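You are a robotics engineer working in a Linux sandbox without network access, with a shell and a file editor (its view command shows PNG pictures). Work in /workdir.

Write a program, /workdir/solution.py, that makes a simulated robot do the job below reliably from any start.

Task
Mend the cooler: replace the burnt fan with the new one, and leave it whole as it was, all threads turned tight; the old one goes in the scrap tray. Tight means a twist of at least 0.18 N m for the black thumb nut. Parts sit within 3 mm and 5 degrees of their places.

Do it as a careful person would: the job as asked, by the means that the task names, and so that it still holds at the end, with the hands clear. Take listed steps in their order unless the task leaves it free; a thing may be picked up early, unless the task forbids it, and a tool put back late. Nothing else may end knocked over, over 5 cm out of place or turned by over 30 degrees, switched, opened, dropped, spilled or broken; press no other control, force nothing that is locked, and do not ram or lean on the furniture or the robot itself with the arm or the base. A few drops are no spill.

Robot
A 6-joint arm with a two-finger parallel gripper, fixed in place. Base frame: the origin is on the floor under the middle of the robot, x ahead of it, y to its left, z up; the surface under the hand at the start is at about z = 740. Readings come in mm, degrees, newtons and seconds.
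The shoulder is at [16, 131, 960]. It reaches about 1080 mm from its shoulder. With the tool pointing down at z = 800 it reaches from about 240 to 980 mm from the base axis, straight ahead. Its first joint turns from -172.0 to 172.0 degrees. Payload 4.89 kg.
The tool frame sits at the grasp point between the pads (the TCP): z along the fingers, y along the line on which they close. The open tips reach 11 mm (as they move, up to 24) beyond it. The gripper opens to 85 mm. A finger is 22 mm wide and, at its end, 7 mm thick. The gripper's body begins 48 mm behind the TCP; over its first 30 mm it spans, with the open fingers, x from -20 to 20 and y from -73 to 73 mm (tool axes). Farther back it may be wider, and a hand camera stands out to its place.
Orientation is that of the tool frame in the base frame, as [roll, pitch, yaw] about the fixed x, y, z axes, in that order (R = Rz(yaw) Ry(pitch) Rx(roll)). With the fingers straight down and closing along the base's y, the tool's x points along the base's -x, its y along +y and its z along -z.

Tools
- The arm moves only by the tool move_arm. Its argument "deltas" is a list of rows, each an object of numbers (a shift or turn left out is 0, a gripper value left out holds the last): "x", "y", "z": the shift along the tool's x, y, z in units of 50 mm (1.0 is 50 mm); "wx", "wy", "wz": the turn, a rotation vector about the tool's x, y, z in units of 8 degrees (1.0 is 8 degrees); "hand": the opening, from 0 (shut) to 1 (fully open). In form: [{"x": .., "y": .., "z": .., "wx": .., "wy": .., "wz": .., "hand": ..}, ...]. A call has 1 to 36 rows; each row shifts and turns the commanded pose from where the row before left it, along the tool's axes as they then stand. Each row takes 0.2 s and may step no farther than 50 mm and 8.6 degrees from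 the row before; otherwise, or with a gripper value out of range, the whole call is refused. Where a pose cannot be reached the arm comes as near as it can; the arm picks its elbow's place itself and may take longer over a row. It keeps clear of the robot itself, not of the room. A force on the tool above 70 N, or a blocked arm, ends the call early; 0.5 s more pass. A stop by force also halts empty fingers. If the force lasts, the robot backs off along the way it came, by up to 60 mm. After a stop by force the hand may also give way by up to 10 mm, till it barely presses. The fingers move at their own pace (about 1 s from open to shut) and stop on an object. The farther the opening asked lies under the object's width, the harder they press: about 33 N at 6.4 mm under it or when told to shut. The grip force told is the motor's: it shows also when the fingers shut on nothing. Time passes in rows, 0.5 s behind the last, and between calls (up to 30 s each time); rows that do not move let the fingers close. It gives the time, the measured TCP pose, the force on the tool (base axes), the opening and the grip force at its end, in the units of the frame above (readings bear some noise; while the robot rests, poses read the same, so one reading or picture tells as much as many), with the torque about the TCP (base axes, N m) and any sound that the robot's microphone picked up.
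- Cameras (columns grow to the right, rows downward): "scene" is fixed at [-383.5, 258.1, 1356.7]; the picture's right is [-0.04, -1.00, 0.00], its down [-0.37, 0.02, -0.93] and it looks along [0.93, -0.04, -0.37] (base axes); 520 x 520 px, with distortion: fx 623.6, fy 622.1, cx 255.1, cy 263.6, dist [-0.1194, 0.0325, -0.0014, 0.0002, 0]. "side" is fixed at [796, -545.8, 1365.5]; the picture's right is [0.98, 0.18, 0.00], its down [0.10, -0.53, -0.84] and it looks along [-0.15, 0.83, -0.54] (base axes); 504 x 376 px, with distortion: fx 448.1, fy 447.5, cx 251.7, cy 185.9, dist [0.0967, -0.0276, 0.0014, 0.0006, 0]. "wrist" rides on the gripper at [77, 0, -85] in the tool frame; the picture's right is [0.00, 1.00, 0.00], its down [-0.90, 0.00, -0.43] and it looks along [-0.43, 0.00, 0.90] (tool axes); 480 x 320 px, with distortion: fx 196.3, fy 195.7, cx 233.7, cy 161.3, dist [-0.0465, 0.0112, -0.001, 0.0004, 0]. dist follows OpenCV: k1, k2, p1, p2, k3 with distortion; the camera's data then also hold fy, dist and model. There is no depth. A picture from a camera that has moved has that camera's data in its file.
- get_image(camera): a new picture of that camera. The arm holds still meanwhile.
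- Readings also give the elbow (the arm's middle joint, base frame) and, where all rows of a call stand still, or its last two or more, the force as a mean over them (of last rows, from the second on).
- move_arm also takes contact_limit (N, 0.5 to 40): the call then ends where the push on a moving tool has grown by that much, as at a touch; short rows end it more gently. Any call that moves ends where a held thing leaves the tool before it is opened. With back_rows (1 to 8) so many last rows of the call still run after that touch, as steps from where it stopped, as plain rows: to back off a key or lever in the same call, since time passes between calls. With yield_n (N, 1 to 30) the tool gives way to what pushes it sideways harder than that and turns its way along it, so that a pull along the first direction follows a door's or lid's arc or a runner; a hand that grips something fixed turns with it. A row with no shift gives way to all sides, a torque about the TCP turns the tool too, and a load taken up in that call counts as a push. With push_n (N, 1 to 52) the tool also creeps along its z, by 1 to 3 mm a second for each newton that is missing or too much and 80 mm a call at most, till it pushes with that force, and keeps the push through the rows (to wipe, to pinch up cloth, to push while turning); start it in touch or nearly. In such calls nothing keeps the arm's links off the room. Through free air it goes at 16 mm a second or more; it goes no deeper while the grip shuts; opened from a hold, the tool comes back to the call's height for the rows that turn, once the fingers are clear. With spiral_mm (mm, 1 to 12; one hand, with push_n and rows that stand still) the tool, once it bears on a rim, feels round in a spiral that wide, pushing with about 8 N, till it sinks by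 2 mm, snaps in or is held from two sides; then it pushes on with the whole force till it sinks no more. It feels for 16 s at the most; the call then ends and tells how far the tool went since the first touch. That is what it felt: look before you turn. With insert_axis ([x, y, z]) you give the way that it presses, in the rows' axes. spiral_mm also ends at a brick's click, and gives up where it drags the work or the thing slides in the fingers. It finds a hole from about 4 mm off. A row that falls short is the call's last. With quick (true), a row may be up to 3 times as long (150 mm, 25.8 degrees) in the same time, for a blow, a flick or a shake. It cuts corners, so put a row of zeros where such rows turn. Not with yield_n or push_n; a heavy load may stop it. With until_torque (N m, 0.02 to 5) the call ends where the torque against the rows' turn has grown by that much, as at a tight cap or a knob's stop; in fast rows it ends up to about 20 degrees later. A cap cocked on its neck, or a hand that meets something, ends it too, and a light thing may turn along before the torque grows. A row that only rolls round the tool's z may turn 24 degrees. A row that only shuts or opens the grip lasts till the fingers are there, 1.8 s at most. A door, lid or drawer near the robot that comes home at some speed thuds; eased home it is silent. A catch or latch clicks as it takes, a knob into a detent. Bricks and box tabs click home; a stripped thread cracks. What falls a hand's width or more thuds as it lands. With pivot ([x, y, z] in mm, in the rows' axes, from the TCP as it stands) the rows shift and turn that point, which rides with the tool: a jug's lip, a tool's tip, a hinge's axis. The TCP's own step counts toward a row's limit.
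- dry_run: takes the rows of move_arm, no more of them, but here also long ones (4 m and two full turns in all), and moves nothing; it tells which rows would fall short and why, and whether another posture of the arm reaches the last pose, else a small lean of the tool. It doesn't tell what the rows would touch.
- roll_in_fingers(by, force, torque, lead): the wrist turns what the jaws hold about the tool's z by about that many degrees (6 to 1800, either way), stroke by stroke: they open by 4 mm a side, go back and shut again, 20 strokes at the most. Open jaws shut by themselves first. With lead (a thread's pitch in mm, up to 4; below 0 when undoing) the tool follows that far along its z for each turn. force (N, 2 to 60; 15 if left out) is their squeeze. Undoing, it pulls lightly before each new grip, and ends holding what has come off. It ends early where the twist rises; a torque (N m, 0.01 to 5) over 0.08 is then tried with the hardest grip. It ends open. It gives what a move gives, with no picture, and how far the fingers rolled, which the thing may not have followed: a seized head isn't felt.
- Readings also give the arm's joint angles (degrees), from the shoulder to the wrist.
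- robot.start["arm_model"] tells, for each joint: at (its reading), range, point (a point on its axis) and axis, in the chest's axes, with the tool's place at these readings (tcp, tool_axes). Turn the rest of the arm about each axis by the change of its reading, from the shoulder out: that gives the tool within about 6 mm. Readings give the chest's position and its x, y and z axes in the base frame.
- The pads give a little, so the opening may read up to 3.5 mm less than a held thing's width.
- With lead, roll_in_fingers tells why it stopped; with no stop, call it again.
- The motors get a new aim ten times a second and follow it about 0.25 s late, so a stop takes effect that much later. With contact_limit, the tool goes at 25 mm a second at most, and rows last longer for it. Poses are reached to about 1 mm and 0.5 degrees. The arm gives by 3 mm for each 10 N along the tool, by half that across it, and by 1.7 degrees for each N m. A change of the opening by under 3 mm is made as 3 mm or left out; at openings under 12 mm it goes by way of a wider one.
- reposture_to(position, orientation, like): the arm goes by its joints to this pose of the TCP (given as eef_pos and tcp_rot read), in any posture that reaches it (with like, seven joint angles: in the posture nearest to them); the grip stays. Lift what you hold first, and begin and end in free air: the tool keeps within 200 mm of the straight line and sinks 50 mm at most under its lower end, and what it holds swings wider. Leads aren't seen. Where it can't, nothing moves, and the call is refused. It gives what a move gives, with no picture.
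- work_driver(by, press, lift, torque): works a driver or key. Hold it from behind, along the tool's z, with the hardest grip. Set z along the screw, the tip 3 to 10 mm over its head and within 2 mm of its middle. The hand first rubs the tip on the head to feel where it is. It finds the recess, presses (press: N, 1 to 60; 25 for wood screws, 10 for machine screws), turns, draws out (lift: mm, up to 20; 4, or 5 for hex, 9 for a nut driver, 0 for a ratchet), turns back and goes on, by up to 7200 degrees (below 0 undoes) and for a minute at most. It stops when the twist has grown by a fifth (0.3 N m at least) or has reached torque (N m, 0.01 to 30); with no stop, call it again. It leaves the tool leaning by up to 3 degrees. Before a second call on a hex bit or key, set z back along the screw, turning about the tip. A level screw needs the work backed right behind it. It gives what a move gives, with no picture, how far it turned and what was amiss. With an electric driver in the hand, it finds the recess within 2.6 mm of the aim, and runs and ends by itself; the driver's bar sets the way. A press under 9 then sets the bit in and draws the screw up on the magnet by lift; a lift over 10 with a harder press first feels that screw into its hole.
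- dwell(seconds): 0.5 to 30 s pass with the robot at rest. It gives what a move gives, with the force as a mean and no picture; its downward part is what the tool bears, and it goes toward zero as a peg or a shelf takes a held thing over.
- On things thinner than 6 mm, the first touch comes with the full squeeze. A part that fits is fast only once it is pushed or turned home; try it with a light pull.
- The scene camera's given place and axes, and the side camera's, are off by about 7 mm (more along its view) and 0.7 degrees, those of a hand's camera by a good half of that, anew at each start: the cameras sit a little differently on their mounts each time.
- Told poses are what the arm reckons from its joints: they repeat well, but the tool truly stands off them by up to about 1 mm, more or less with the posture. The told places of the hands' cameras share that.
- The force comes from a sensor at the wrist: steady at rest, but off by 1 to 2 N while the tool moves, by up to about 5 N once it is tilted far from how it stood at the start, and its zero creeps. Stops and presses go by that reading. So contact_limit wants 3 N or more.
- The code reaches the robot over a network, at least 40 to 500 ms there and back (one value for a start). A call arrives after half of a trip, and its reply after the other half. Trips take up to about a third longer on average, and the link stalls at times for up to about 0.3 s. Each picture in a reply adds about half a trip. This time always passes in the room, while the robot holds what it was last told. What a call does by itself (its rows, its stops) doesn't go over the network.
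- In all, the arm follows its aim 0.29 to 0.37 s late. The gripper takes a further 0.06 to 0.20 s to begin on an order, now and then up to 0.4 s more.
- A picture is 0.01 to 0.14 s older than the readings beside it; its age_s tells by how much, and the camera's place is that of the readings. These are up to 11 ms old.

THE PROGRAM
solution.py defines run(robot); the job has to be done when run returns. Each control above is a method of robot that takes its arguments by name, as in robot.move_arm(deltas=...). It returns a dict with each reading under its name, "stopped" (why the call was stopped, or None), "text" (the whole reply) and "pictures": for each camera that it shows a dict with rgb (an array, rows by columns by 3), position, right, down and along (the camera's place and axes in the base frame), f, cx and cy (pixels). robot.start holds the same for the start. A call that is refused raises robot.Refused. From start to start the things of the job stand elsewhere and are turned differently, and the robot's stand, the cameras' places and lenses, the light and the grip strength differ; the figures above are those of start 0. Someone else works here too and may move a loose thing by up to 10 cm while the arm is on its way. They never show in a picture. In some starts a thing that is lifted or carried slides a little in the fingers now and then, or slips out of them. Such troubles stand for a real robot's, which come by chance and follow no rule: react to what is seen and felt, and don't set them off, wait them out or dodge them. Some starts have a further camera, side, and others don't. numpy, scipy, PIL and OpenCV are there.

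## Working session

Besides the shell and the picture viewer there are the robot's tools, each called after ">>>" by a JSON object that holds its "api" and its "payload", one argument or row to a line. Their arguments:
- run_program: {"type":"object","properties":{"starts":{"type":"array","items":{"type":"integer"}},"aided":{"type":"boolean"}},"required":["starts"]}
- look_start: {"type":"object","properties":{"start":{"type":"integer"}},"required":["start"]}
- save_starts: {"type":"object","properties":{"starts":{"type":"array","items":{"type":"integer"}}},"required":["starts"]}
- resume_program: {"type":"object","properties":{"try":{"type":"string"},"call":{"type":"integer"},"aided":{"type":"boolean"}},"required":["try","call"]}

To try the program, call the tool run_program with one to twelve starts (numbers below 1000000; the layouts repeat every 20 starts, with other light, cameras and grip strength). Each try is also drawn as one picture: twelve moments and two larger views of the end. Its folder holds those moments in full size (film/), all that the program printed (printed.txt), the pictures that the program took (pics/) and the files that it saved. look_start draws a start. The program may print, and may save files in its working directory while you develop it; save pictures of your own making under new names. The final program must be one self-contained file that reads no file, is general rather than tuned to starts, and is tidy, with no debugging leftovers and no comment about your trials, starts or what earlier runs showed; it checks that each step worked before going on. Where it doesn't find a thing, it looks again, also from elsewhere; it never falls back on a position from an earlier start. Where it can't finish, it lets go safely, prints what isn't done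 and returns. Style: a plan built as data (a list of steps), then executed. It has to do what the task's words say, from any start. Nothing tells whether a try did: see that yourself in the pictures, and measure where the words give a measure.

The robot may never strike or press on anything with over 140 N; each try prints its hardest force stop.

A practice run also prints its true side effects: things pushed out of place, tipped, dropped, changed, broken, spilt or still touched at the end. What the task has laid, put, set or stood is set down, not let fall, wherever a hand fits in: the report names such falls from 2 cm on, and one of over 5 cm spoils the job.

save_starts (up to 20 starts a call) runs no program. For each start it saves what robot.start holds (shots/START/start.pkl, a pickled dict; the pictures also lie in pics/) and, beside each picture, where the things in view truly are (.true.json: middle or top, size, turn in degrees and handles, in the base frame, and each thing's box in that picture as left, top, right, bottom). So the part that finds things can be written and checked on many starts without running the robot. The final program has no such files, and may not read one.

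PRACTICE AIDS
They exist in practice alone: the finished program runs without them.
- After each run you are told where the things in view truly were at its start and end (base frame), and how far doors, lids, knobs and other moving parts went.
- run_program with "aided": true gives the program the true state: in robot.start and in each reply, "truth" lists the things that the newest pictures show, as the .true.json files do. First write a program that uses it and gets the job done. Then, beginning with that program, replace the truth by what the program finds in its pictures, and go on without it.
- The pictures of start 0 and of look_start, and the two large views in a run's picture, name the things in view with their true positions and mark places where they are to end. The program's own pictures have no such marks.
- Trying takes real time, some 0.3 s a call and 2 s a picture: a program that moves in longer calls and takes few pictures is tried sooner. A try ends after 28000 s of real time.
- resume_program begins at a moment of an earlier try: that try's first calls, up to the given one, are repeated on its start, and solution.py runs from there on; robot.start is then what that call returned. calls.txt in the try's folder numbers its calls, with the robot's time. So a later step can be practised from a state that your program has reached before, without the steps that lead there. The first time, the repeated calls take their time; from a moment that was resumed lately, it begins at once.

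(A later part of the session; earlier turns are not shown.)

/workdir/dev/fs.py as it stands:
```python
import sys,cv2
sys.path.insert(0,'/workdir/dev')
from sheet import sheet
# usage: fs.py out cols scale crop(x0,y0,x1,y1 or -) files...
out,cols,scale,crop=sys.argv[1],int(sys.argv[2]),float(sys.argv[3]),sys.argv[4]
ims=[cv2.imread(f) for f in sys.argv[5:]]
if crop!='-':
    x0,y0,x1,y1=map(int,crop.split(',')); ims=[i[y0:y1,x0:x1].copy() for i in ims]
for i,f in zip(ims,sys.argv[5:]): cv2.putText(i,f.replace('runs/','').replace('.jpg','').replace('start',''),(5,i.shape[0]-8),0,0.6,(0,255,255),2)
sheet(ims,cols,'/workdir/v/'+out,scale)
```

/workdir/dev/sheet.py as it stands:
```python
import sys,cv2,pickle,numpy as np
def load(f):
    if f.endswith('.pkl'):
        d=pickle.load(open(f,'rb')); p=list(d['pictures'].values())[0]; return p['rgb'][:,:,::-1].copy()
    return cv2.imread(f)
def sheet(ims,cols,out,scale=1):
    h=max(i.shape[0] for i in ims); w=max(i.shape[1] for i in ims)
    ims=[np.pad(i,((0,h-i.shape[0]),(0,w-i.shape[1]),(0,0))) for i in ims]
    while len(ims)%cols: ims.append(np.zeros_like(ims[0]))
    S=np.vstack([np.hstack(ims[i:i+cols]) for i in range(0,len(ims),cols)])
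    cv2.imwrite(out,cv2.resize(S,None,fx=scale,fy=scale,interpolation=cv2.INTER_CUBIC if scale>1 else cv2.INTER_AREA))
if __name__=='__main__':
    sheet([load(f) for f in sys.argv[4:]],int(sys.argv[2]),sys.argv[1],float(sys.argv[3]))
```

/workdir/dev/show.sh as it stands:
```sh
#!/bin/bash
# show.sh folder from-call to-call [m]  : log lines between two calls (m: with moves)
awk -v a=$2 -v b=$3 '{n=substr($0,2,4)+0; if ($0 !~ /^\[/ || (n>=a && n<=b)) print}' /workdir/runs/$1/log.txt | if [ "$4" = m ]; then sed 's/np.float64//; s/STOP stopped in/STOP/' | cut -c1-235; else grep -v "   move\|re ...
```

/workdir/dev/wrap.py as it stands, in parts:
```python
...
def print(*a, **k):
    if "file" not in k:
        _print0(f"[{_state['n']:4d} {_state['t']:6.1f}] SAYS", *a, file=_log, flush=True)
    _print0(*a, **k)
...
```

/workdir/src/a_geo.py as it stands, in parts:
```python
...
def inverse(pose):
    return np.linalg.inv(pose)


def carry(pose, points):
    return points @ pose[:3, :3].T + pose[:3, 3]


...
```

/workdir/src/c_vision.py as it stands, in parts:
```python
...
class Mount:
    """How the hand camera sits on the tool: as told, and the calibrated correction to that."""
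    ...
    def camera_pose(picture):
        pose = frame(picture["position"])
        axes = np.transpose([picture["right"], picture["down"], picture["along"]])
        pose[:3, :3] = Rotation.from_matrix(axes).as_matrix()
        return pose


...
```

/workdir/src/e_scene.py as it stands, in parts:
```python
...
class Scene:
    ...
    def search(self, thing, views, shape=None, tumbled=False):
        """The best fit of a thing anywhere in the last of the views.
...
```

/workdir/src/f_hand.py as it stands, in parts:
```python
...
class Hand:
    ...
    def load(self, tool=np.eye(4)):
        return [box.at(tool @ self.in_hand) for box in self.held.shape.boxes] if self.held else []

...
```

>>> {"api": "run_program", "payload": {
  "starts": [10,6,0,14],
  "aided": true
}}

```text
start 10: the program ran to its end; ended at 839 s after 547 calls; force stops 0; side effects: none; picture: runs/012_start10/film.png
truly, at the start (base frame, mm): fan middle [630.0, -106.0, 800.0], turned -90.0 degrees; fan middle [746.0, -192.0, 754.0], turned 38.0 degrees; fan middle [630.0, -194.0, 800.0], turned -90.0 degrees; blue fan frame middle [630.0, -150.0, 819.0], turned -90.0 degrees; yellow filter cassette middle [630.0, -150.0, 830.0], turned -90.0 degrees; fan grille middle [630.0, -150.0, 840.0], turned -90.0 degrees; black thumb nut middle [630.0, -68.0, 853.0], turned -90.0 degrees; black thumb nut middle [630.0, -232.0, 853.0], turned -90.0 degrees; burnt fan middle [630.0, -150.0, 800.0], turned -90.0 degrees; scrap tray top [658.0, -457.0, 744.0], turned -107.0 degrees; leaflet middle [895.0, -140.0, 873.0], turned -90.0 degrees; scrap tray middle [658.0, -457.0, 755.0], turned -107.0 degrees
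truly, at the end (base frame, mm): fan middle [630.0, -106.0, 800.0], turned -90.0 degrees; fan middle [630.0, -150.0, 800.0], turned 0.0 degrees; fan middle [630.0, -194.0, 800.0], turned -90.0 degrees; blue fan frame middle [630.0, -150.0, 819.0], turned -90.0 degrees; yellow filter cassette middle [630.0, -151.0, 830.0], turned -90.0 degrees; fan grille middle [630.0, -149.0, 840.0], turned -90.0 degrees; black thumb nut middle [761.0, -169.0, 751.0], turned 17.0 degrees; black thumb nut middle [518.0, -321.0, 748.0], turned 36.0 degrees; burnt fan middle [656.0, -460.0, 758.0], turned -107.0 degrees; scrap tray top [658.0, -457.0, 744.0], turned -107.0 degrees; leaflet middle [895.0, -140.0, 873.0], turned -90.0 degrees; scrap tray middle [658.0, -457.0, 755.0], turned -107.0 degrees
put back the fan frame: the fingers met something on their way to the frame
put back the fan frame: the frame is not where it was
screw on the left nut: the left nut won't sit square in the fingers
screw on the left nut: the left nut has slid in the fingers
screw on the left nut: the fingers missed the left nut
screw on the left nut: the fingers missed the left nut
screw on the left nut: the fingers missed the left nut
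screw on the left nut: the fingers missed the left nut
screw on the left nut: the fingers missed the left nut
screw on the left nut: the fingers missed the left nut
Stopped: 8 attempts failed. Not done: screw on the left nut; screw on the right nut; tighten the left nut; tighten the right nut; check that the left nut is still tight; look the cooler over; take the hand away.
t=838.6 calls=547

start 6: the program ran to its end; ended at 1292 s after 835 calls; force stops 0; side effects: none; picture: runs/012_start6/film.png
truly, at the start (base frame, mm): fan middle [780.0, -256.0, 800.0], turned -90.0 degrees; fan middle [866.0, -466.0, 754.0], turned 158.0 degrees; fan middle [780.0, -344.0, 800.0], turned -90.0 degrees; blue fan frame middle [780.0, -300.0, 819.0], turned -90.0 degrees; yellow filter cassette middle [780.0, -300.0, 830.0], turned -90.0 degrees; fan grille middle [780.0, -300.0, 840.0], turned -90.0 degrees; black thumb nut middle [780.0, -218.0, 853.0], turned -90.0 degrees; black thumb nut middle [780.0, -382.0, 853.0], turned -90.0 degrees; burnt fan middle [780.0, -300.0, 800.0], turned -90.0 degrees; scrap tray top [800.0, -655.0, 744.0], turned -90.0 degrees
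truly, at the end (base frame, mm): fan middle [780.0, -256.0, 800.0], turned -90.0 degrees; fan middle [780.0, -300.0, 800.0], turned -90.0 degrees; fan middle [780.0, -344.0, 800.0], turned -90.0 degrees; blue fan frame middle [780.0, -299.0, 820.0], turned -90.0 degrees; yellow filter cassette middle [779.0, -300.0, 831.0], turned -90.0 degrees; fan grille middle [780.0, -299.0, 842.0], turned -90.0 degrees; black thumb nut middle [780.0, -218.0, 853.0], turned -31.0 degrees; black thumb nut middle [660.0, -477.0, 748.0], turned 71.0 degrees; burnt fan middle [777.0, -655.0, 758.0], turned -180.0 degrees; scrap tray top [800.0, -655.0, 744.0], turned -90.0 degrees; scrap tray middle [800.0, -655.0, 755.0], turned -90.0 degrees; leaflet middle [1037.0, -284.0, 873.0], turned -97.0 degrees
screw on the right nut: the right nut has slid in the fingers
screw on the right nut: the right nut has slid in the fingers
screw on the right nut: the right nut has slid in the fingers
screw on the right nut: the right nut has slid in the fingers
screw on the right nut: the right nut has slid in the fingers
screw on the right nut: the right nut has slid in the fingers
screw on the right nut: the right nut has slid in the fingers
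screw on the right nut: the right nut has slid in the fingers
Stopped: 8 attempts failed. Not done: screw on the right nut; tighten the left nut; tighten the right nut; check that the left nut is still tight; look the cooler over; take the hand away.
t=1292.3 calls=835

start 0: the program ran to its end; ended at 1044 s after 755 calls; force stops 0; side effects: none; picture: runs/012_start0/film.png
truly, at the start (base frame, mm): fan middle [591.0, 300.0, 800.0], turned -45.0 degrees; fan middle [828.0, 138.0, 754.0], turned 33.0 degrees; fan middle [653.0, 238.0, 800.0], turned -45.0 degrees; blue fan frame middle [622.0, 269.0, 819.0], turned -45.0 degrees; yellow filter cassette middle [622.0, 269.0, 830.0], turned -45.0 degrees; fan grille middle [622.0, 269.0, 840.0], turned -45.0 degrees; black thumb nut middle [564.0, 327.0, 853.0], turned -45.0 degrees; black thumb nut middle [680.0, 211.0, 853.0], turned -45.0 degrees; burnt fan middle [622.0, 269.0, 800.0], turned -45.0 degrees; scrap tray top [887.0, 32.0, 744.0], turned -45.0 degrees
truly, at the end (base frame, mm): fan middle [591.0, 300.0, 800.0], turned -45.0 degrees; fan middle [622.0, 268.0, 800.0], turned 45.0 degrees; fan middle [654.0, 238.0, 800.0], turned -45.0 degrees; blue fan frame middle [624.0, 269.0, 819.0], turned -45.0 degrees; yellow filter cassette middle [623.0, 269.0, 830.0], turned -45.0 degrees; fan grille middle [623.0, 269.0, 840.0], turned -45.0 degrees; black thumb nut middle [503.0, 510.0, 752.0], turned 169.0 degrees; black thumb nut middle [660.0, 62.0, 748.0], turned 77.0 degrees; burnt fan middle [891.0, 27.0, 758.0], turned -45.0 degrees; scrap tray top [887.0, 32.0, 744.0], turned -45.0 degrees; leaflet middle [878.0, 343.0, 873.0], turned -42.0 degrees
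seat the new fan: the new fan has slid in the fingers
seat the new fan: the new fan has slid in the fingers
seat the new fan: the new fan has slid in the fingers
screw on the left nut: the left nut has slid in the fingers
screw on the left nut: the left nut has slid in the fingers
screw on the left nut: the left nut has slid in the fingers
screw on the left nut: the fingers missed the left nut
screw on the left nut: the fingers missed the left nut
screw on the left nut: the fingers missed the left nut
screw on the left nut: the fingers missed the left nut
screw on the left nut: the fingers missed the left nut
Stopped: 8 attempts failed. Not done: screw on the left nut; screw on the right nut; tighten the left nut; tighten the right nut; check that the left nut is still tight; look the cooler over; take the hand away.
t=1044.1 calls=755

start 14: the program ran to its end; ended at 2812 s after 1955 calls; force stops 0; side effects: none; picture: runs/012_start14/film.png
truly, at the start (base frame, mm): fan middle [680.0, -306.0, 800.0], turned -90.0 degrees; fan middle [782.0, -338.0, 754.0], turned 69.0 degrees; fan middle [680.0, -394.0, 800.0], turned -90.0 degrees; blue fan frame middle [680.0, -350.0, 819.0], turned -90.0 degrees; yellow filter cassette middle [680.0, -350.0, 830.0], turned -90.0 degrees; fan grille middle [680.0, -350.0, 840.0], turned -90.0 degrees; black thumb nut middle [680.0, -268.0, 853.0], turned -90.0 degrees; black thumb nut middle [680.0, -432.0, 853.0], turned -90.0 degrees; burnt fan middle [680.0, -350.0, 800.0], turned -90.0 degrees; scrap tray top [700.0, -705.0, 744.0], turned -90.0 degrees
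truly, at the end (base frame, mm): fan middle [681.0, -305.0, 800.0], turned -90.0 degrees; fan middle [680.0, -350.0, 800.0], turned 0.0 degrees; fan middle [680.0, -394.0, 800.0], turned -90.0 degrees; blue fan frame middle [681.0, -350.0, 819.0], turned -90.0 degrees; yellow filter cassette middle [680.0, -349.0, 830.0], turned -90.0 degrees; fan grille middle [679.0, -350.0, 840.0], turned -90.0 degrees; black thumb nut middle [680.0, -268.0, 853.0], turned 57.0 degrees; black thumb nut middle [680.0, -432.0, 853.0], turned 54.0 degrees; burnt fan middle [680.0, -704.0, 758.0], turned -180.0 degrees; scrap tray top [700.0, -705.0, 744.0], turned -90.0 degrees; leaflet middle [935.0, -405.0, 873.0], turned -92.0 degrees; scrap tray middle [700.0, -705.0, 755.0], turned -90.0 degrees
put back the fan frame: the frame won't go into its place
put back the fan frame: the frame won't go into its place
put back the fan frame: the frame won't go into its place
put back the fan frame: the frame won't go into its place
screw on the left nut: the left nut has slid in the fingers
screw on the left nut: the left nut has slid in the fingers
screw on the left nut: the left nut has slid in the fingers
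screw on the left nut: the left nut has slid in the fingers
screw on the left nut: the left nut has slid in the fingers
screw on the right nut: the right nut has slid in the fingers
screw on the right nut: the right nut has slid in the fingers
screw on the right nut: the right nut has slid in the fingers
screw on the right nut: the right nut has slid in the fingers
screw on the right nut: the right nut has slid in the fingers
screw on the right nut: the right nut won't sit square in the fingers
screw on the right nut: the right nut has slid in the fingers
~~~~~~~~~~^^
  File "solution.py", line 1547, in withdraw
    self.arm.set_opening(max(self.arm.opening, 40))
    ~~~~~~~~~~~~~~~~~~~~^^^^^^^^^^^^^^^^^^^^^^^^^^^
  File "solution.py", line 830, in set_opening
    self._read(self.robot.move_arm(deltas=[{"hand": opening / self.FULL_OPENING}]))
               ~~~~~~~~~~~~~~~~~~~^^^^^^^^^^^^^^^^^^^^^^^^^^^^^^^^^^^^^^^^^^^^^^^^
  File "solution.py", line 1642, in move_arm
    r = self._r.move_arm(**k)
           ~~~~~~~~~~~~^^
Refused: 1.0011764705882353 is not a number from 0 to 1

t=2811.3 calls=1955
```

```bash
cd /workdir; grep -n "STEP\|SAYS" runs/012_start10/log.txt | cut -c1-120 | sed -n '13,32p'; dev/show.sh 012_start10 352 440 | grep -v "guess\|> lower\|> take" | head -70
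```

```text
358:[ 185  348.2] STEP put the burnt fan in the scrap tray cpu 19 rss 177
417:[ 208  378.3] STEP seat the new fan cpu 20 rss 177
469:[ 226  402.5] STEP put back the fan frame cpu 22 rss 177
483:[ 232  410.4] SAYS put back the fan frame: the fingers met something on their way to the frame
502:[ 240  419.0] SAYS put back the fan frame: the frame is not where it was
578:[ 272  478.8] STEP put back the filter cassette cpu 37 rss 177
644:[ 299  512.7] STEP put back the grille cpu 39 rss 177
723:[ 329  551.3] STEP screw on the left nut cpu 41 rss 177
983:[ 431  674.7] SAYS screw on the left nut: the left nut won't sit square in the fingers
1102:[ 476  736.1] SAYS screw on the left nut: the left nut has slid in the fingers
1167:[ 508  780.2] SAYS screw on the left nut: the fingers missed the left nut
1179:[ 515  790.7] SAYS screw on the left nut: the fingers missed the left nut
1190:[ 521  800.1] SAYS screw on the left nut: the fingers missed the left nut
1201:[ 527  809.8] SAYS screw on the left nut: the fingers missed the left nut
1215:[ 536  822.4] SAYS screw on the left nut: the fingers missed the left nut
1229:[ 545  835.0] SAYS screw on the left nut: the fingers missed the left nut
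1232:[ 547  838.6] SAYS Stopped: 8 attempts failed. Not done: screw on the left nut; screw on the right nut; tighten the
[ 352  579.6]   FIT f060 track:confirm v59 sup 0.95 fill 0.98 seen 1.00 (510.1,28.2,748.1 h97.3 t0.0)  | truth black thumb nut [511.0, 28.0, 748.0] yaw 12.0 tilt 0 err [-0.9  0.2  0.1]
[ 357  585.5]   FIT f061 track:confirm v60 sup 0.80 fill 0.99 seen 1.00 (510.4,28.1,748.1 h91.4 t0.0)  | truth black thumb nut [511.0, 28.0, 748.0] yaw 12.0 tilt 0 err [-0.6  0.1  0.1]
[ 363  591.9]   FIT f062 track:check_hold v61 sup 0.73 fill 0.99 seen 0.80 (508.8,25.6,764.9 h92.5 t2.6)  | truth black thumb nut [510.0, 28.0, 768.0] yaw 12.0 tilt 1 err [-1.2 -2.4 -3.1]
[ 363  591.9]  < check_hold True cpu 0.2 (-1.7,-0.7,21.2 h-1.0 t177.2)
[ 363  591.9]  < holds_squarely False cpu 0.0 
[ 363  591.9]  < choose_setting ((510.4,21.1,739.6 h-90.4 t0.0),180,0) cpu 0.0 
[ 365  593.9]   FIT f063 track:check_hold v62 sup 0.54 fill 0.97 seen 0.80 (508.7,18.4,791.3 h88.9 t1.0)  | truth black thumb nut [510.0, 23.0, 796.0] yaw 9.0 tilt 3 err [-1.3 -4.6 -4.7]
[ 365  593.9]  < check_hold True cpu 0.2 (-3.4,-0.8,23.0 h-0.1 t176.2)
[ 368  600.2]  < lower -3.94 cpu 0.0 
[ 371  603.2]   FIT f064 track:confirm v63 sup 0.95 fill 0.97 seen 1.00 (510.4,24.1,748.1 h90.8 t0.0)  | truth black thumb nut [511.0, 25.0, 748.0] yaw 11.0 tilt 0 err [-0.6 -0.9  0.1]
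[ 371  603.2]  < choose_grasp Grasp(510.4,24.1,766.2 h90.8 t180.0)(0.0,-0.0,18.1 h-0.0 t180.0) cpu 0.2 
[ 373  604.7]   FIT f065 track:confirm v64 sup 0.95 fill 0.99 seen 1.00 (510.4,24.3,748.1 h86.9 t0.0)  | truth black thumb nut [511.0, 25.0, 748.0] yaw 11.0 tilt 0 err [-0.6 -0.7  0.1]
[ 377  609.6]   FIT f066 track:confirm v65 sup 0.87 fill 1.00 seen 1.00 (510.2,24.1,748.1 h82.5 t0.0)  | truth black thumb nut [511.0, 25.0, 748.0] yaw 11.0 tilt 0 err [-0.8 -0.9  0.1]
[ 383  616.6]   FIT f067 track:check_hold v66 sup 0.76 fill 0.96 seen 0.77 (507.6,21.3,764.8 h83.0 t2.4)  | truth black thumb nut [509.0, 25.0, 768.0] yaw 13.0 tilt 0 err [-1.4 -3.7 -3.2]
[ 383  616.6]  < check_hold True cpu 0.1 (-1.9,-0.4,21.6 h-0.4 t177.7)
[ 383  616.6]  < holds_squarely False cpu 0.0 
[ 383  616.6]  < choose_setting ((510.4,21.1,739.6 h-90.4 t0.0),180,0) cpu 0.0 
[ 385  618.5]   FIT f068 track:check_hold v67 sup 0.60 fill 0.96 seen 0.77 (508.3,19.0,792.7 h89.7 t1.2)  | truth black thumb nut [510.0, 23.0, 797.0] yaw 20.0 tilt 2 err [-1.7 -4.  -4.3]
[ 385  618.5]  < check_hold True cpu 0.2 (-2.7,-0.6,22.3 h-0.5 t178.8)
[ 388  624.9]  < lower -3.68 cpu 0.0 
[ 391  627.8]   FIT f069 track:confirm v68 sup 0.95 fill 0.96 seen 1.00 (509.8,23.9,748.1 h93.4 t0.0)  | truth black thumb nut [511.0, 24.0, 748.0] yaw 20.0 tilt 0 err [-1.2 -0.1  0.1]
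[ 391  627.8]  < choose_grasp Grasp(509.8,23.9,766.2 h93.4 t180.0)(0.0,-0.0,18.1 h-0.0 t180.0) cpu 0.2 
[ 393  629.3]   FIT f070 track:confirm v69 sup 0.95 fill 0.97 seen 1.00 (510.0,24.0,748.1 h96.3 t0.0)  | truth black thumb nut [511.0, 24.0, 748.0] yaw 20.0 tilt 0 err [-1.   0.   0.1]
[ 398  635.2]   FIT f071 track:confirm v70 sup 0.82 fill 1.00 seen 1.00 (509.7,24.0,748.1 h98.3 t0.0)  | truth black thumb nut [511.0, 24.0, 748.0] yaw 20.0 tilt 0 err [-1.3 -0.   0.1]
[ 404  641.5]   FIT f072 track:check_hold v71 sup 0.27 fill 0.97 seen 0.83 (510.0,18.7,761.9 h98.7 t4.7)  | truth black thumb nut [509.0, 24.0, 768.0] yaw 21.0 tilt 0 err [ 1.  -5.3 -6.1]
[ 404  641.5]  < check_hold False cpu 0.2 (0.0,-0.0,18.1 h-0.0 t180.0)
[ 404  641.5]  < choose_setting ((510.4,21.1,739.6 h-90.4 t0.0),180,0) cpu 0.0 
[ 406  643.5]   FIT f073 track:check_hold v72 sup 0.48 fill 0.97 seen 0.77 (508.7,17.0,788.0 h90.0 t5.4)  | truth black thumb nut [510.0, 22.0, 793.0] yaw 13.0 tilt 0 err [-1.3 -5.  -5. ]
[ 406  643.5]  < check_hold False cpu 0.2 (0.0,-0.0,18.1 h-0.0 t180.0)
[ 409  649.5]  < lower 0.80 cpu 0.0 
[ 412  652.2]   FIT f074 track:confirm v73 sup 0.93 fill 0.98 seen 1.00 (509.0,21.4,748.1 h91.5 t0.0)  | truth black thumb nut [510.0, 22.0, 748.0] yaw 13.0 tilt 0 err [-1.  -0.6  0.1]
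[ 412  652.2]  < choose_grasp Grasp(509.0,21.4,766.2 h91.5 t180.0)(0.0,-0.0,18.1 h-0.0 t180.0) cpu 0.1 
[ 414  653.6]   FIT f075 track:confirm v74 sup 0.95 fill 0.97 seen 1.00 (509.2,21.2,748.1 h94.6 t0.0)  | truth black thumb nut [510.0, 22.0, 748.0] yaw 13.0 tilt 0 err [-0.8 -0.8  0.1]
[ 417  657.5]   FIT f076 track:confirm v75 sup 0.84 fill 1.00 seen 1.00 (509.1,21.0,748.1 h92.1 t0.0)  | truth black thumb nut [510.0, 22.0, 748.0] yaw 13.0 tilt 0 err [-0.9 -1.   0.1]
[ 423  663.8]   FIT f077 track:check_hold v76 sup 0.50 fill 0.98 seen 0.80 (506.8,15.9,762.3 h92.5 t2.9)  | truth black thumb nut [508.0, 21.0, 768.0] yaw 13.0 tilt 0 err [-1.2 -5.1 -5.7]
[ 423  663.8]  < check_hold False cpu 0.2 (0.0,-0.0,18.1 h-0.0 t180.0)
[ 423  663.8]  < choose_setting ((510.4,21.1,739.6 h-90.4 t0.0),180,0) cpu 0.0 
[ 425  665.6]   FIT f078 track:check_hold v77 sup 0.72 fill 0.95 seen 0.77 (508.3,19.2,790.9 h89.3 t1.7)  | truth black thumb nut [510.0, 22.0, 794.0] yaw 11.0 tilt 0 err [-1.7 -2.8 -3.1]
[ 425  665.6]  < check_hold True cpu 0.2 (-0.5,-0.4,20.3 h-0.1 t178.0)
[ 428  671.7]  < lower -2.24 cpu 0.0 
[ 431  674.7]   FIT f079 track:confirm v78 sup 0.92 fill 0.97 seen 1.00 (509.4,21.4,748.1 h89.1 t0.0)  | truth black thumb nut [510.0, 22.0, 748.0] yaw 11.0 tilt 0 err [-0.6 -0.6  0.1]
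[ 431  674.7] SAYS screw on the left nut: the left nut won't sit square in the fingers
[ 432  676.5]  > start_thread left nut
[ 432  676.5]  < choose_grasp Grasp(509.4,21.4,766.2 h89.1 t180.0)(0.0,-0.0,18.1 h-0.0 t180.0) cpu 0.1 
[ 434  677.7]   FIT f080 track:confirm v79 sup 0.95 fill 0.98 seen 1.00 (509.6,21.6,748.1 h87.5 t0.0)  | truth black thumb nut [510.0, 22.0, 748.0] yaw 11.0 tilt 0 err [-0.4 -0.4  0.1]
[ 439  683.5]   FIT f081 track:confirm v80 sup 0.92 fill 1.00 seen 1.00 (509.5,21.6,748.1 h83.4 t0.0)  | truth black thumb nut [510.0, 22.0, 748.0] yaw 11.0 tilt 0 err [-0.5 -0.4  0.1]
```

```bash
cd /workdir; python3 dev/fs.py a.png 4 1.8 380,330,560,480 runs/012_start10/f0{61,62,63,67,68,72,73,77}.jpg runs/012_start6/f0{60,62,64,66}.jpg; grep "check_hold v.*thumb" runs/012_start{6,0,14}/log.txt | sed 's/.*start//; s/log.txt//; s/track:check_hold//; s/truth black thumb nut//' | cut -c1-200 | awk 'NR%6==0'
```

```text
6/:[ 421  719.8]   FIT f061  v60 sup 0.88 fill 0.98 seen 0.85 (776.2,-378.2,876.0 h-53.6 t1.5)  |  [780.0, -382.0, 882.0] yaw 40.0 tilt 3 err [-3.8  3.8 -6. ]
6/:[ 485  804.8]   FIT f076  v75 sup 0.88 fill 0.97 seen 0.77 (658.6,-472.1,764.9 h-89.7 t3.7)  |  [660.0, -477.0, 769.0] yaw 12.0 tilt 0 err [-1.4  4.9 -4.1]
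6/:[ 529  865.3]   FIT f088  v87 sup 0.92 fill 0.97 seen 0.76 (658.3,-466.9,792.2 h-90.7 t2.1)  |  [660.0, -474.0, 800.0] yaw 24.0 tilt 5 err [-1.7  7.1 -7.8]
6/:[ 588  948.8]   FIT f103  v102 sup 1.00 fill 0.97 seen 0.80 (659.2,-474.9,766.8 h-99.8 t1.1)  |  [660.0, -477.0, 768.0] yaw 35.0 tilt 0 err [-0.8  2.1 -1.2]
6/:[ 634 1011.9]   FIT f115  v114 sup 0.93 fill 0.99 seen 0.79 (658.6,-468.3,793.1 h-88.6 t1.7)  |  [660.0, -473.0, 798.0] yaw 54.0 tilt 4 err [-1.4  4.7 -4.9]
6/:[ 695 1095.7]   FIT f130  v129 sup 1.00 fill 0.95 seen 0.77 (659.6,-472.5,766.5 h-88.8 t2.3)  |  [661.0, -475.0, 768.0] yaw 75.0 tilt 1 err [-1.4  2.5 -1.5]
6/:[ 742 1159.8]   FIT f142  v141 sup 0.92 fill 0.97 seen 0.76 (658.3,-466.3,790.2 h-89.9 t2.2)  |  [660.0, -473.0, 798.0] yaw 66.0 tilt 5 err [-1.7  6.7 -7.8]
6/:[ 801 1239.8]   FIT f157  v156 sup 0.69 fill 0.98 seen 0.79 (774.4,-377.7,875.2 h-53.9 t1.8)  |  [779.0, -382.0, 882.0] yaw 112.0 tilt 3 err [-4.6  4.3 -6.8]
0/:[ 125  248.1]   FIT f012  v9 sup 1.00 fill 0.97 seen 0.77 (657.1,65.3,791.3 h-45.5 t2.5)  |  [658.0, 64.0, 793.0] yaw 76.0 tilt 0 err [-0.9  1.3 -1.7]
0/:[ 618  861.4]   FIT f101  v100 sup 0.88 fill 0.97 seen 0.77 (421.1,302.9,794.3 h-43.9 t0.6)  |  [423.0, 300.0, 800.0] yaw 61.0 tilt 5 err [-1.9  2.9 -5.7]
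0/:[ 683  942.5]   FIT f116  v115 sup 0.96 fill 0.97 seen 0.80 (424.5,301.7,764.2 h-60.4 t4.1)  |  [425.0, 299.0, 768.0] yaw 68.0 tilt 0 err [-0.5  2.7 -3.8]
14/:[1150 1613.1]   FIT f165  v164 sup 0.77 fill 0.96 seen 0.80 (558.5,-183.0,765.8 h101.1 t2.0)  |  [559.0, -182.0, 768.0] yaw 24.0 tilt 1 err [-0.5 -1.  -2.2]
14/:[1197 1683.0]   FIT f177  v176 sup 0.92 fill 0.97 seen 0.79 (677.3,-262.5,877.6 h-51.3 t3.0)  |  [681.0, -268.0, 882.0] yaw -124.0 tilt 3 err [-3.7  5.5 -4.4]
14/:[1259 1769.9]   FIT f192  v191 sup 0.88 fill 1.00 seen 0.80 (558.9,-180.0,765.9 h-95.0 t3.9)  |  [559.0, -185.0, 769.0] yaw -156.0 tilt 0 err [-0.1  5.  -3.1]
14/:[1305 1834.1]   FIT f204  v203 sup 0.81 fill 0.99 seen 0.82 (559.3,-175.0,792.3 h-90.7 t2.3)  |  [559.0, -183.0, 800.0] yaw -138.0 tilt 6 err [ 0.3  8.  -7.7]
14/:[1370 1925.6]   FIT f219  v218 sup 0.92 fill 0.99 seen 0.77 (558.1,-180.7,765.8 h-100.0 t3.4)  |  [558.0, -185.0, 768.0] yaw -118.0 tilt 0 err [ 0.1  4.3 -2.2]
14/:[1414 1988.5]   FIT f231  v230 sup 1.00 fill 0.99 seen 0.80 (676.5,-262.7,880.0 h-51.8 t0.8)  |  [679.0, -266.0, 882.0] yaw -61.0 tilt 2 err [-2.5  3.3 -2. ]
14/:[1531 2178.7]   FIT f245  v244 sup 0.88 fill 0.99 seen 0.82 (560.6,-514.3,792.5 h-90.6 t1.5)  |  [561.0, -520.0, 797.0] yaw 55.0 tilt 3 err [-0.4  5.7 -4.5]
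14/:[1592 2264.8]   FIT f260  v259 sup 0.92 fill 0.99 seen 0.80 (561.2,-522.5,765.5 h-91.5 t4.3)  |  [561.0, -527.0, 768.0] yaw 78.0 tilt 0 err [ 0.2  4.5 -2.5]
14/:[1639 2331.3]   FIT f272  v271 sup 0.64 fill 0.99 seen 0.82 (677.2,-423.9,874.7 h-60.0 t3.5)  |  [681.0, -430.0, 880.0] yaw 96.0 tilt 2 err [-3.8  6.1 -5.3]
14/:[1687 2402.1]   FIT f284  v283 sup 0.83 fill 0.98 seen 0.77 (680.7,-427.4,879.7 h-59.9 t1.2)  |  [683.0, -431.0, 882.0] yaw 94.0 tilt 3 err [-2.3  3.6 -2.3]
14/:[1749 2487.1]   FIT f299  v298 sup 0.81 fill 0.99 seen 0.79 (560.2,-519.0,764.1 h-96.0 t4.9)  |  [560.0, -525.0, 769.0] yaw 78.0 tilt 1 err [ 0.2  6.  -4.9]
14/:[1811 2569.3]   FIT f314  v313 sup 0.88 fill 1.00 seen 0.83 (560.1,-521.0,765.6 h-98.5 t4.4)  |  [560.0, -526.0, 769.0] yaw 79.0 tilt 0 err [ 0.1  5.  -3.4]
```

View /workdir/v/a.png

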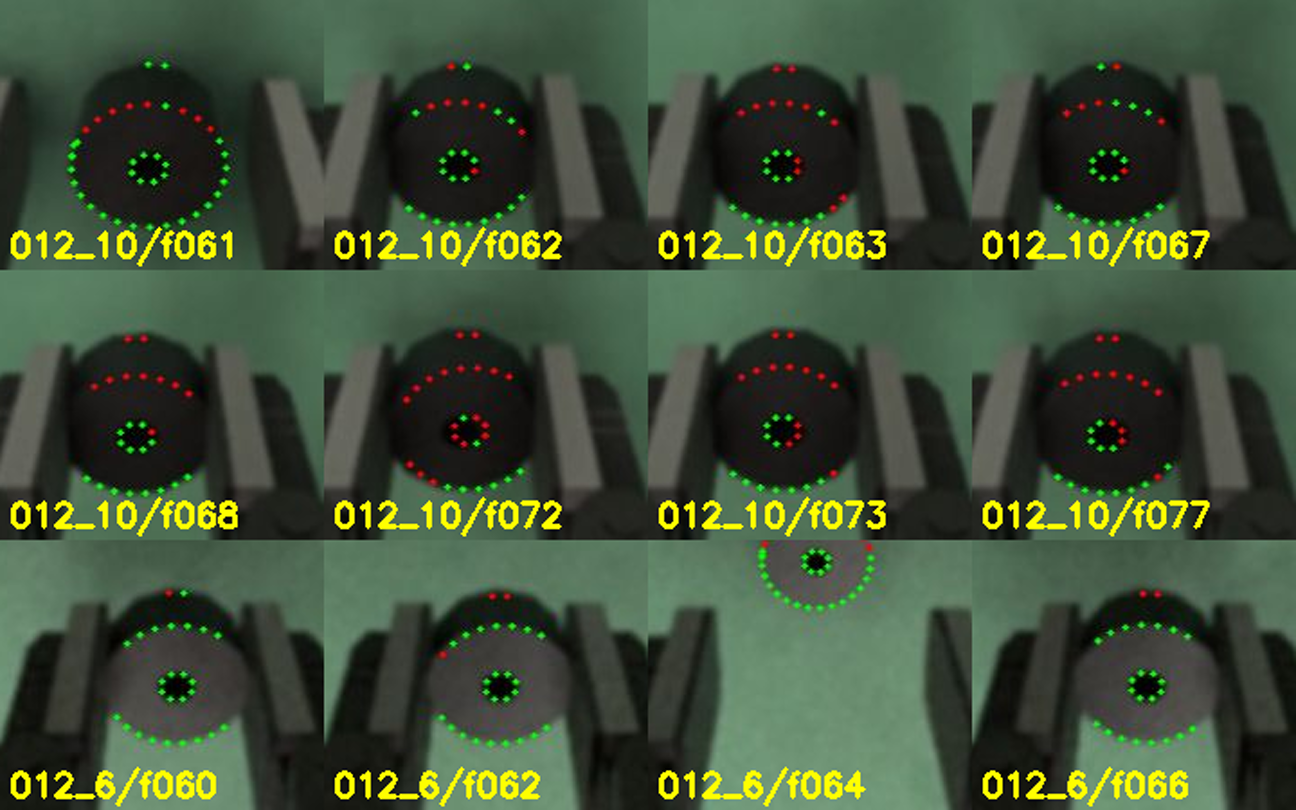

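```bash
cd /workdir; cat > dev/inhand.py <<'EOF'
exec(open('/workdir/dev/lib.py').read())
import re
for d in sys.argv[1:]:
    out=[]
    lines=open(d+'/log.txt').read().splitlines()
    for i,l in enumerate(lines):
        if '< choose_grasp' in l: out.append('|')
        m=re.search(r'track:check_hold v(\d+).*truth (.*?) \[(.*?)\] yaw (\S+) tilt (\S+)',l)
        if m:
            p=pickle.load(open(f'{d}/v{int(m[1]):03d}.pkl','rb')); tool=Mount.camera_pose(p['picture'])@inverse(p['told'])
            q=carry(inverse(tool),np.array(eval(m[3]))); out.append(f"{m[2].split()[-1][:3]}({q[0]:.0f},{q[1]:.0f},{q[2]:.0f})")
    print(d,' '.join(out).replace('-0,','0,'))
EOF
python3 dev/inhand.py runs/012_start{10,6,0,14} | cut -c1-1500; dev/show.sh 012_start10 476 516 | grep -v "guess" | cut -c1-200 | head -40
```

```text
runs/012_start10 nut(1,-1,18) nut(2,-1,18) | gri(2,-1,19) | cas(1,-1,17) | fra(1,-1,17) | fan(1,0,15) | fan(2,-1,16) fan(2,-1,15) | | | fra(2,0,17) fra(2,1,17) fra(2,1,18) | cas(2,0,18) cas(2,0,17) cas(2,1,17) | gri(1,0,18) gri(1,1,17) gri(1,0,17) gri(1,1,17) | nut(2,1,18) nut(2,1,18) | nut(1,1,18) nut(2,0,19) | nut(2,0,18) nut(1,1,18) | nut(2,1,18) nut(2,0,19) | nut(2,1,18) nut(2,1,17) | nut(1,1,18) nut(2,1,17) | nut(3,0,17) nut(2,-1,17) nut(2,-1,17) | nut(2,0,17) nut(1,-1,17)
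runs/012_start6 nut(3,-1,19) nut(2,-1,18) | gri(2,-2,18) | cas(2,-1,17) | fra(1,-1,17) | fan(-1,-1,16) | fan(-1,0,17) fan(-1,-1,17) | fan(0,-1,16) fan(2,-1,16) | fra(2,-2,16) fra(2,-1,16) fra(2,-1,17) | cas(2,-1,17) cas(3,-2,17) cas(3,-1,17) | gri(3,-1,18) gri(2,-1,17) gri(3,-1,17) | nut(2,-1,18) nut(2,0,17) | nut(3,-1,17) nut(3,0,17) nut(3,-1,18) | nut(2,-1,17) nut(3,-1,18) | nut(3,-2,18) nut(3,-1,18) | nut(2,-1,17) nut(2,-1,17) | nut(2,-1,17) nut(2,-1,17) | nut(2,-1,17) nut(2,0,18) nut(3,-1,18) | nut(1,-1,18) nut(2,0,17) nut(2,-1,17) | nut(2,-1,18) nut(3,-1,17) | nut(1,-1,18) nut(1,-1,17) nut(0,-1,18) | nut(2,-1,18) nut(3,-1,18) | nut(1,-1,18) nut(2,-1,18) | nut(1,-1,18) nut(2,-1,18) nut(2,-1,18) | nut(2,-1,17) nut(2,-1,18) | nut(1,-1,18) nut(1,0,18) nut(1,-1,18) | nut(1,-1,18) nut(2,-2,18) | nut(3,-1,18) nut(2,-1,18) | nut(2,-1,19) nut(3,-1,18) | nut(2,-1,17) nut(2,-1,18) | nut(2,-1,18) nut(2,-1,17) nut(1,-1,18) | nut(3,-2,18) nut(3,0,18) nut(3,-1,17)
runs/012_start0 nut(-3,0,18) nut(-2,0,18) | gri(-2,0,17) | cas(-2,1,19) | fra(-2,1,18) | fan(-2,0,15) | fan(-1,0,15) fan(-2,1,21) fan(-1,1,20) fan(-1,0,17) fan(-1,1,18) | fan(-3,0,15) fan(-3,0,15) fan(-3,1,15) fan(-3,0,15) fan(-3,1,15) fan(-3,1,15) fan(-2,1,15) fan(-3,1,15) fan(-2,0,15) fan(-4,1,13) fan(-4,0,14) | fan(-2,1,15) fan(-2,0,20) fan(-2,1,20) fan(-2,0,18) fan(-2,0,18) | fan(-1,0,14) fan(-2,0,14) fan(-2,1,14) fan(-2,0,14) fan(-1,0,14) fan(-2,0,18) | fra(-3,0,16) fra(-3,0,16) fra(-3,0,16) fra(-3,1,16) fra(-3,1,16) fra(-3,1,16) fra(-3,0,17) | cas(-3,0,17) cas(-2,1,17) cas(-2,0,17) cas(-3,0,17) cas(-2,1,17) cas(-3,1,17) cas(-3,1,17) | gri(-1,1,17) gri(-2,1,17) gri(-1,0,17) | nut(-1,0,18) nut(-2,-1,18) nut(-2,1,18) | nut(-1,1,17) nut(-2,0,18) nut(-2,1,17) | nut(-2,1,17) nut(-3,0,18) nut(-2,0,17) | nut(-3,0,18) nut(-3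,1,18) | nut(-2,1,18) nut(-2,1,18) | nut(-3,1,17) nut(-3,0,18)
runs/012_start14 nut(2,0,19) nut(3,1,21) | gri(4,1,19) | cas(3,1,18) | fra(4,0,18) | fan(1,0,17) | fan(-1,0,16) fan(-1,2,16) fan(-2,2,16) fan(-2,2,15) fan(-2,2,16) fan(-2,2,15) fan(-1,2,15) fan(-1,2,16) fan(-1,2,16) | fra(-1,2,17) fra(-1,2,17) fra(-2,2,17) fra(-1,2,17) fra(-1,2,17) fra(-2,2,17) fra(-1,2,17) fra(-1,1,17) fra(-1,2,17) fra(-1,2,17) fra(-1,2,17) fra(-2,2,17) fra(-1,2,17) fra(-2,2,16) fra(-1,2,17) fra(-1,2,16) fra(-1,2,16) | fra(0,2,18) fra(-1,2,18) fra(-1,2,18) fra(0,2,18) fra(0,1,18) fra(0,2,18) fra(-1,2,19) fra(0,2,18) fra(-1,2,18) fra(-1,2,18) fra(-1,2,19) fra(-1,2,18) fra(-1,2,18) fra(-1,2,18) fra(-1,2,18) fra(-1,2,18) fra(0,2,18) | fra(-1,2,18) fra(-1,2,18) fra(-1,2,19) fra(-1,2,19) fra(-1,2,18) fra(-1,2,19) fra(-1,2,18) fra(-1,1,18) fra(-1,2,18) fra(0,2,19) fra(-1,1,18) fra(-2,2,18) fra(-1,2,18) fra(-1,2,18) fra(-1,2,18) fra(-1,1,18) fra(-1,2,18) fra(-1,2,19) fra(-1,2,18) | fra(-2,2,18) fra(-1,2,18) fra(-2,2,18) fra(-2,2,18) fra(-2,2,18) fra(-2,3,18) fra(-2,2,17) fra(-1,2,18) fra(-1,2,18) fra(-1,2,18) fra(-1,2,18) fra(-1,3,18) fra(-1,2,17) fra(-2,2,17) fra(-2,2,18) fra(-1,2,18) fra(-2,2,18) fra(-2,3,17) fra(-1,2,18) | fra(-1,1,18) fra(-1,2,17) fra(-2,2,18) fra(-1,2,18) fra(-1,2,18) fra(-2,2,18) fra(-1,2,17) fra(-1,2,18) fra(-1,2,18) fra(-1,2,18) fra(-2,2,18) fra(-1,2,17) fra(-1,1,18) fra(-1,2,18) fra(-1,2,18) fra(-1,2,17) | cas(-2,2,17) cas(-1,2,16) cas(-1,2,16) cas(-1,2,16) cas(-1,1,17) cas(-1,1,17) cas(-1,2,16) cas(-1,2,17) | gri(-1,2,18) gri(-2,2,18) gri
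[ 476  736.1]   FIT f090 track:confirm v89 sup 0.92 fill 0.98 seen 1.00 (508.4,13.7,748.1 h-89.7 t0.0)  | truth black thumb nut [509.0, 13.0, 748.0] yaw -165.0 tilt 0 err [-0.6  0.7  0.1]
[ 476  736.1] SAYS screw on the left nut: the left nut has slid in the fingers
[ 477  738.0]  > start_thread left nut
[ 477  738.0]  > take left nut
[ 477  738.0]  < choose_grasp Grasp(508.4,13.7,766.2 h-89.7 t180.0)(0.0,-0.0,18.1 h-0.0 t180.0) cpu 0.2 
[ 479  739.2]   FIT f091 track:confirm v90 sup 0.95 fill 0.97 seen 1.00 (508.2,13.7,748.1 h-89.3 t0.0)  | truth black thumb nut [509.0, 13.0, 748.0] yaw -165.0 tilt 0 err [-0.8  0.7  0.1]
[ 484  745.0]   FIT f092 track:confirm v91 sup 0.93 fill 0.99 seen 1.00 (508.4,13.7,748.1 h-84.9 t0.0)  | truth black thumb nut [509.0, 13.0, 748.0] yaw -165.0 tilt 0 err [-0.6  0.7  0.1]
[ 489  750.4]   FIT f093 track:check_hold v92 sup 1.00 fill 0.98 seen 0.77 (507.7,15.3,767.1 h-87.0 t2.7)  | truth black thumb nut [508.0, 13.0, 769.0] yaw -165.0 tilt 1 err [-0.3  2.3 -1.9]
[ 489  750.4]  < check_hold True cpu 0.2 (-0.8,-0.3,19.4 h2.0 t177.5)
[ 489  750.4]  < holds_squarely True cpu 0.0 
[ 489  750.4]  > offer (629.9,-67.6,853.1 h-36.2 t0.0) (0,0)
[ 491  754.0]   FIT f094 track:check_hold v93 sup 0.96 fill 0.99 seen 0.77 (627.5,-67.4,877.6 h-35.6 t1.4)  | truth black thumb nut [630.0, -69.0, 881.0] yaw -114.0 tilt 2 err [-2.5  1.6 -3.4]
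[ 491  754.0]  < check_hold True cpu 0.2 (-1.8,-0.4,20.4 h1.3 t176.7)
[ 491  754.0]  < holds_squarely True cpu 0.0 
[ 496  760.0]  < offer (630.4,-68.1,881.9 h-34.9 t176.7) cpu 0.4 
[ 496  760.0]  > lower (630.4,-68.1,881.9 h-34.9 t176.7) force=4 beyond=6
[ 497  761.6]  < lower -2.62 cpu 0.0 
[ 503  771.2]  < thread_holds True cpu 0.0 
[ 503  771.2]  < start_thread 5.50 cpu 1.2 
[ 508  780.2] SAYS screw on the left nut: the fingers missed the left nut
[ 511  783.8]  > lower (629.9,-67.6,871.2 h-34.2 t180.0) force=6 beyond=0
[ 513  787.9]  < lower -0.00 cpu 0.0 
[ 515  790.7] SAYS screw on the left nut: the fingers missed the left nut
```

```bash
cd /workdir; cat > /tmp/a.py <<'EOF'
exec(open('/workdir/dev/lib.py').read())
import re
np.set_printoptions(precision=2,suppress=True,linewidth=200)
for d in sys.argv[1:]:
    rows=[];last=None
    for l in open(d+'/log.txt'):
        m=re.search(r'-> (\[.*?\]) (\[.*?\]) F',l)
        if m: last=(np.array(eval(m[1])),Rotation.from_euler('xyz',eval(m[2]),degrees=True).as_matrix())
        m=re.search(r'look v(\d+)',l)
        if m:
            p=pickle.load(open(f'{d}/v{int(m[1]):03d}.pkl','rb')); C=Mount.camera_pose(p['picture']); rows.append((last,C,p))
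    rows=rows[:120]
    A=np.vstack([np.c_[C[:3,:3],np.eye(3)] for (e,R),C,p in rows]); y=np.concatenate([C[:3,3]-e for (e,R),C,p in rows])
    x=np.linalg.lstsq(np.vstack([A,1e-3*np.eye(6)[5:]]),np.r_[y,0],rcond=None)[0]; r=(y-A@x).reshape(-1,3)
    told=rows[0][2]['told']
    print(d,len(rows),'t(tool)',told[:3,:3]@x[:3],'told',told[:3,3],'b',x[3:],'res std',r.std(0),'max',np.abs(r).max(0))
    rv=np.array([Rotation.from_matrix(R.T@(C@inverse(told))[:3,:3]).as_rotvec(degrees=True) for (e,R),C,p in rows]); print('   rot tool-frame mean',rv.mean(0),'std',rv.std(0))
    rv=np.array([Rotation.from_matrix((C@inverse(told))[:3,:3]@R.T).as_rotvec(degrees=True) for (e,R),C,p in rows]); print('   rot base-frame mean',rv.mean(0),'std',rv.std(0),'corr',rows[-1][2]['correction'][:3,3])
    if d.endswith('14'):
        for ((e,R),C,p),q in list(zip(rows,r))[:26]: print(e,round(np.degrees(np.arctan2(R[1,0],R[0,0]))),q)
EOF
python3 /tmp/a.py runs/012_start{10,6,0,14}
```

```text
runs/012_start10 93 t(tool) [ 76.87  -0.12 -84.53] told [ 77.98  -0.2  -84.02] b [-1.   -0.27 -0.62] res std [0.17 0.18 0.17] max [0.41 0.67 0.52]
   rot tool-frame mean [0.05 0.   0.02] std [0.04 0.05 0.03]
   rot base-frame mean [ 0.04  0.02 -0.02] std [0.04 0.06 0.03] corr [ 2.82 -0.78  0.85]
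runs/012_start6 120 t(tool) [ 76.96   0.01 -84.32] told [ 77.91   0.03 -83.7 ] b [-0.91  0.09 -0.5 ] res std [0.15 0.19 0.2 ] max [0.42 0.57 0.74]
   rot tool-frame mean [0.03 0.11 0.03] std [0.05 0.06 0.03]
   rot base-frame mean [-0.1  -0.05 -0.03] std [0.07 0.05 0.03] corr [-2.62  0.18 -6.58]
runs/012_start0 120 t(tool) [ 76.92   0.12 -84.05] told [ 75.82   0.15 -84.08] b [ 0.93  0.12 -0.12] res std [0.19 0.18 0.18] max [0.64 0.52 0.57]
   rot tool-frame mean [-0.13  0.06 -0.  ] std [0.05 0.04 0.04]
   rot base-frame mean [-0.14  0.05  0.  ] std [0.04 0.05 0.04] corr [ 1.98 -0.77  4.  ]
runs/012_start14 120 t(tool) [ 76.8   -0.15 -83.79] told [ 77.56   1.09 -83.66] b [-0.8   1.31 -0.09] res std [0.16 0.17 0.29] max [0.61 0.52 1.13]
   rot tool-frame mean [0.11 0.06 0.02] std [0.05 0.08 0.03]
   rot base-frame mean [ 0.09  0.09 -0.02] std [0.05 0.08 0.03] corr [ 2.72 -1.87 -2.41]
[ 679.5   -1.  1099.9] -180 [-0.08 -0.08  0.11]
[ 734.2 -350.7 1060.8] -180 [ 0.   -0.01 -0.11]
[ 682.2 -324.6  928.6] -90 [-0.09 -0.08  0.13]
[ 707.4 -349.4  928.5] -180 [-0.11  0.09  0.21]
[ 682.4 -374.4  928.7] 90 [ 0.21 -0.22 -0.31]
[ 657.9 -349.5  928.5] 0 [0.04 0.09 0.04]
[ 558.9 -179.   812.3] -90 [-0.11  0.21 -0.27]
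[ 560.4 -177.8  812.7] -89 [ 0.05 -0.1   0.11]
[ 580.1 -518.5  813.1] -90 [0.24 0.32 0.41]
[ 580.9 -516.7  812.6] -91 [0.13 0.   0.15]
[ 369.5 -349.7  807.6] -90 [0.05 0.25 0.36]
[ 370.5 -346.3  807. ] -90 [ 0.01 -0.01  0.43]
[ 459.4 -349.6  807.1] -90 [ 0.1  -0.52  0.56]
[ 460.7 -347.8  808.5] -90 [ 0.07 -0.14  0.25]
[ 550.  -349.4  805.7] -89 [-0.27  0.25  0.25]
[ 550.9 -346.9  807.3] -89 [ 0.06 -0.04 -0.14]
[ 678.5 -322.7  913.2] -89 [-0.08  0.02  0.43]
[ 684.  -697.6  822.1] 180 [-0.02 -0.03  0.38]
[ 679.  -701.3  822.4] 180 [-0.22 -0.32 -0.01]
[ 679.  -701.3  822.4] 180 [-0.23 -0.21 -0.12]
[ 675.8 -698.4  821.9] -180 [ 0.18 -0.12 -0.07]
[ 703.3 -686.4  885. ] -179 [-0.12  0.11  1.12]
[ 703.3 -686.4  885. ] -179 [-0.12  0.1   1.13]
[ 703.3 -686.4  885. ] -179 [-0.12  0.11  1.02]
[ 779.3 -335.8  815.2] 159 [-0.02  0.22 -0.13]
[ 781.1 -336.9  770. ] 159 [0.14 0.14 0.33]
```

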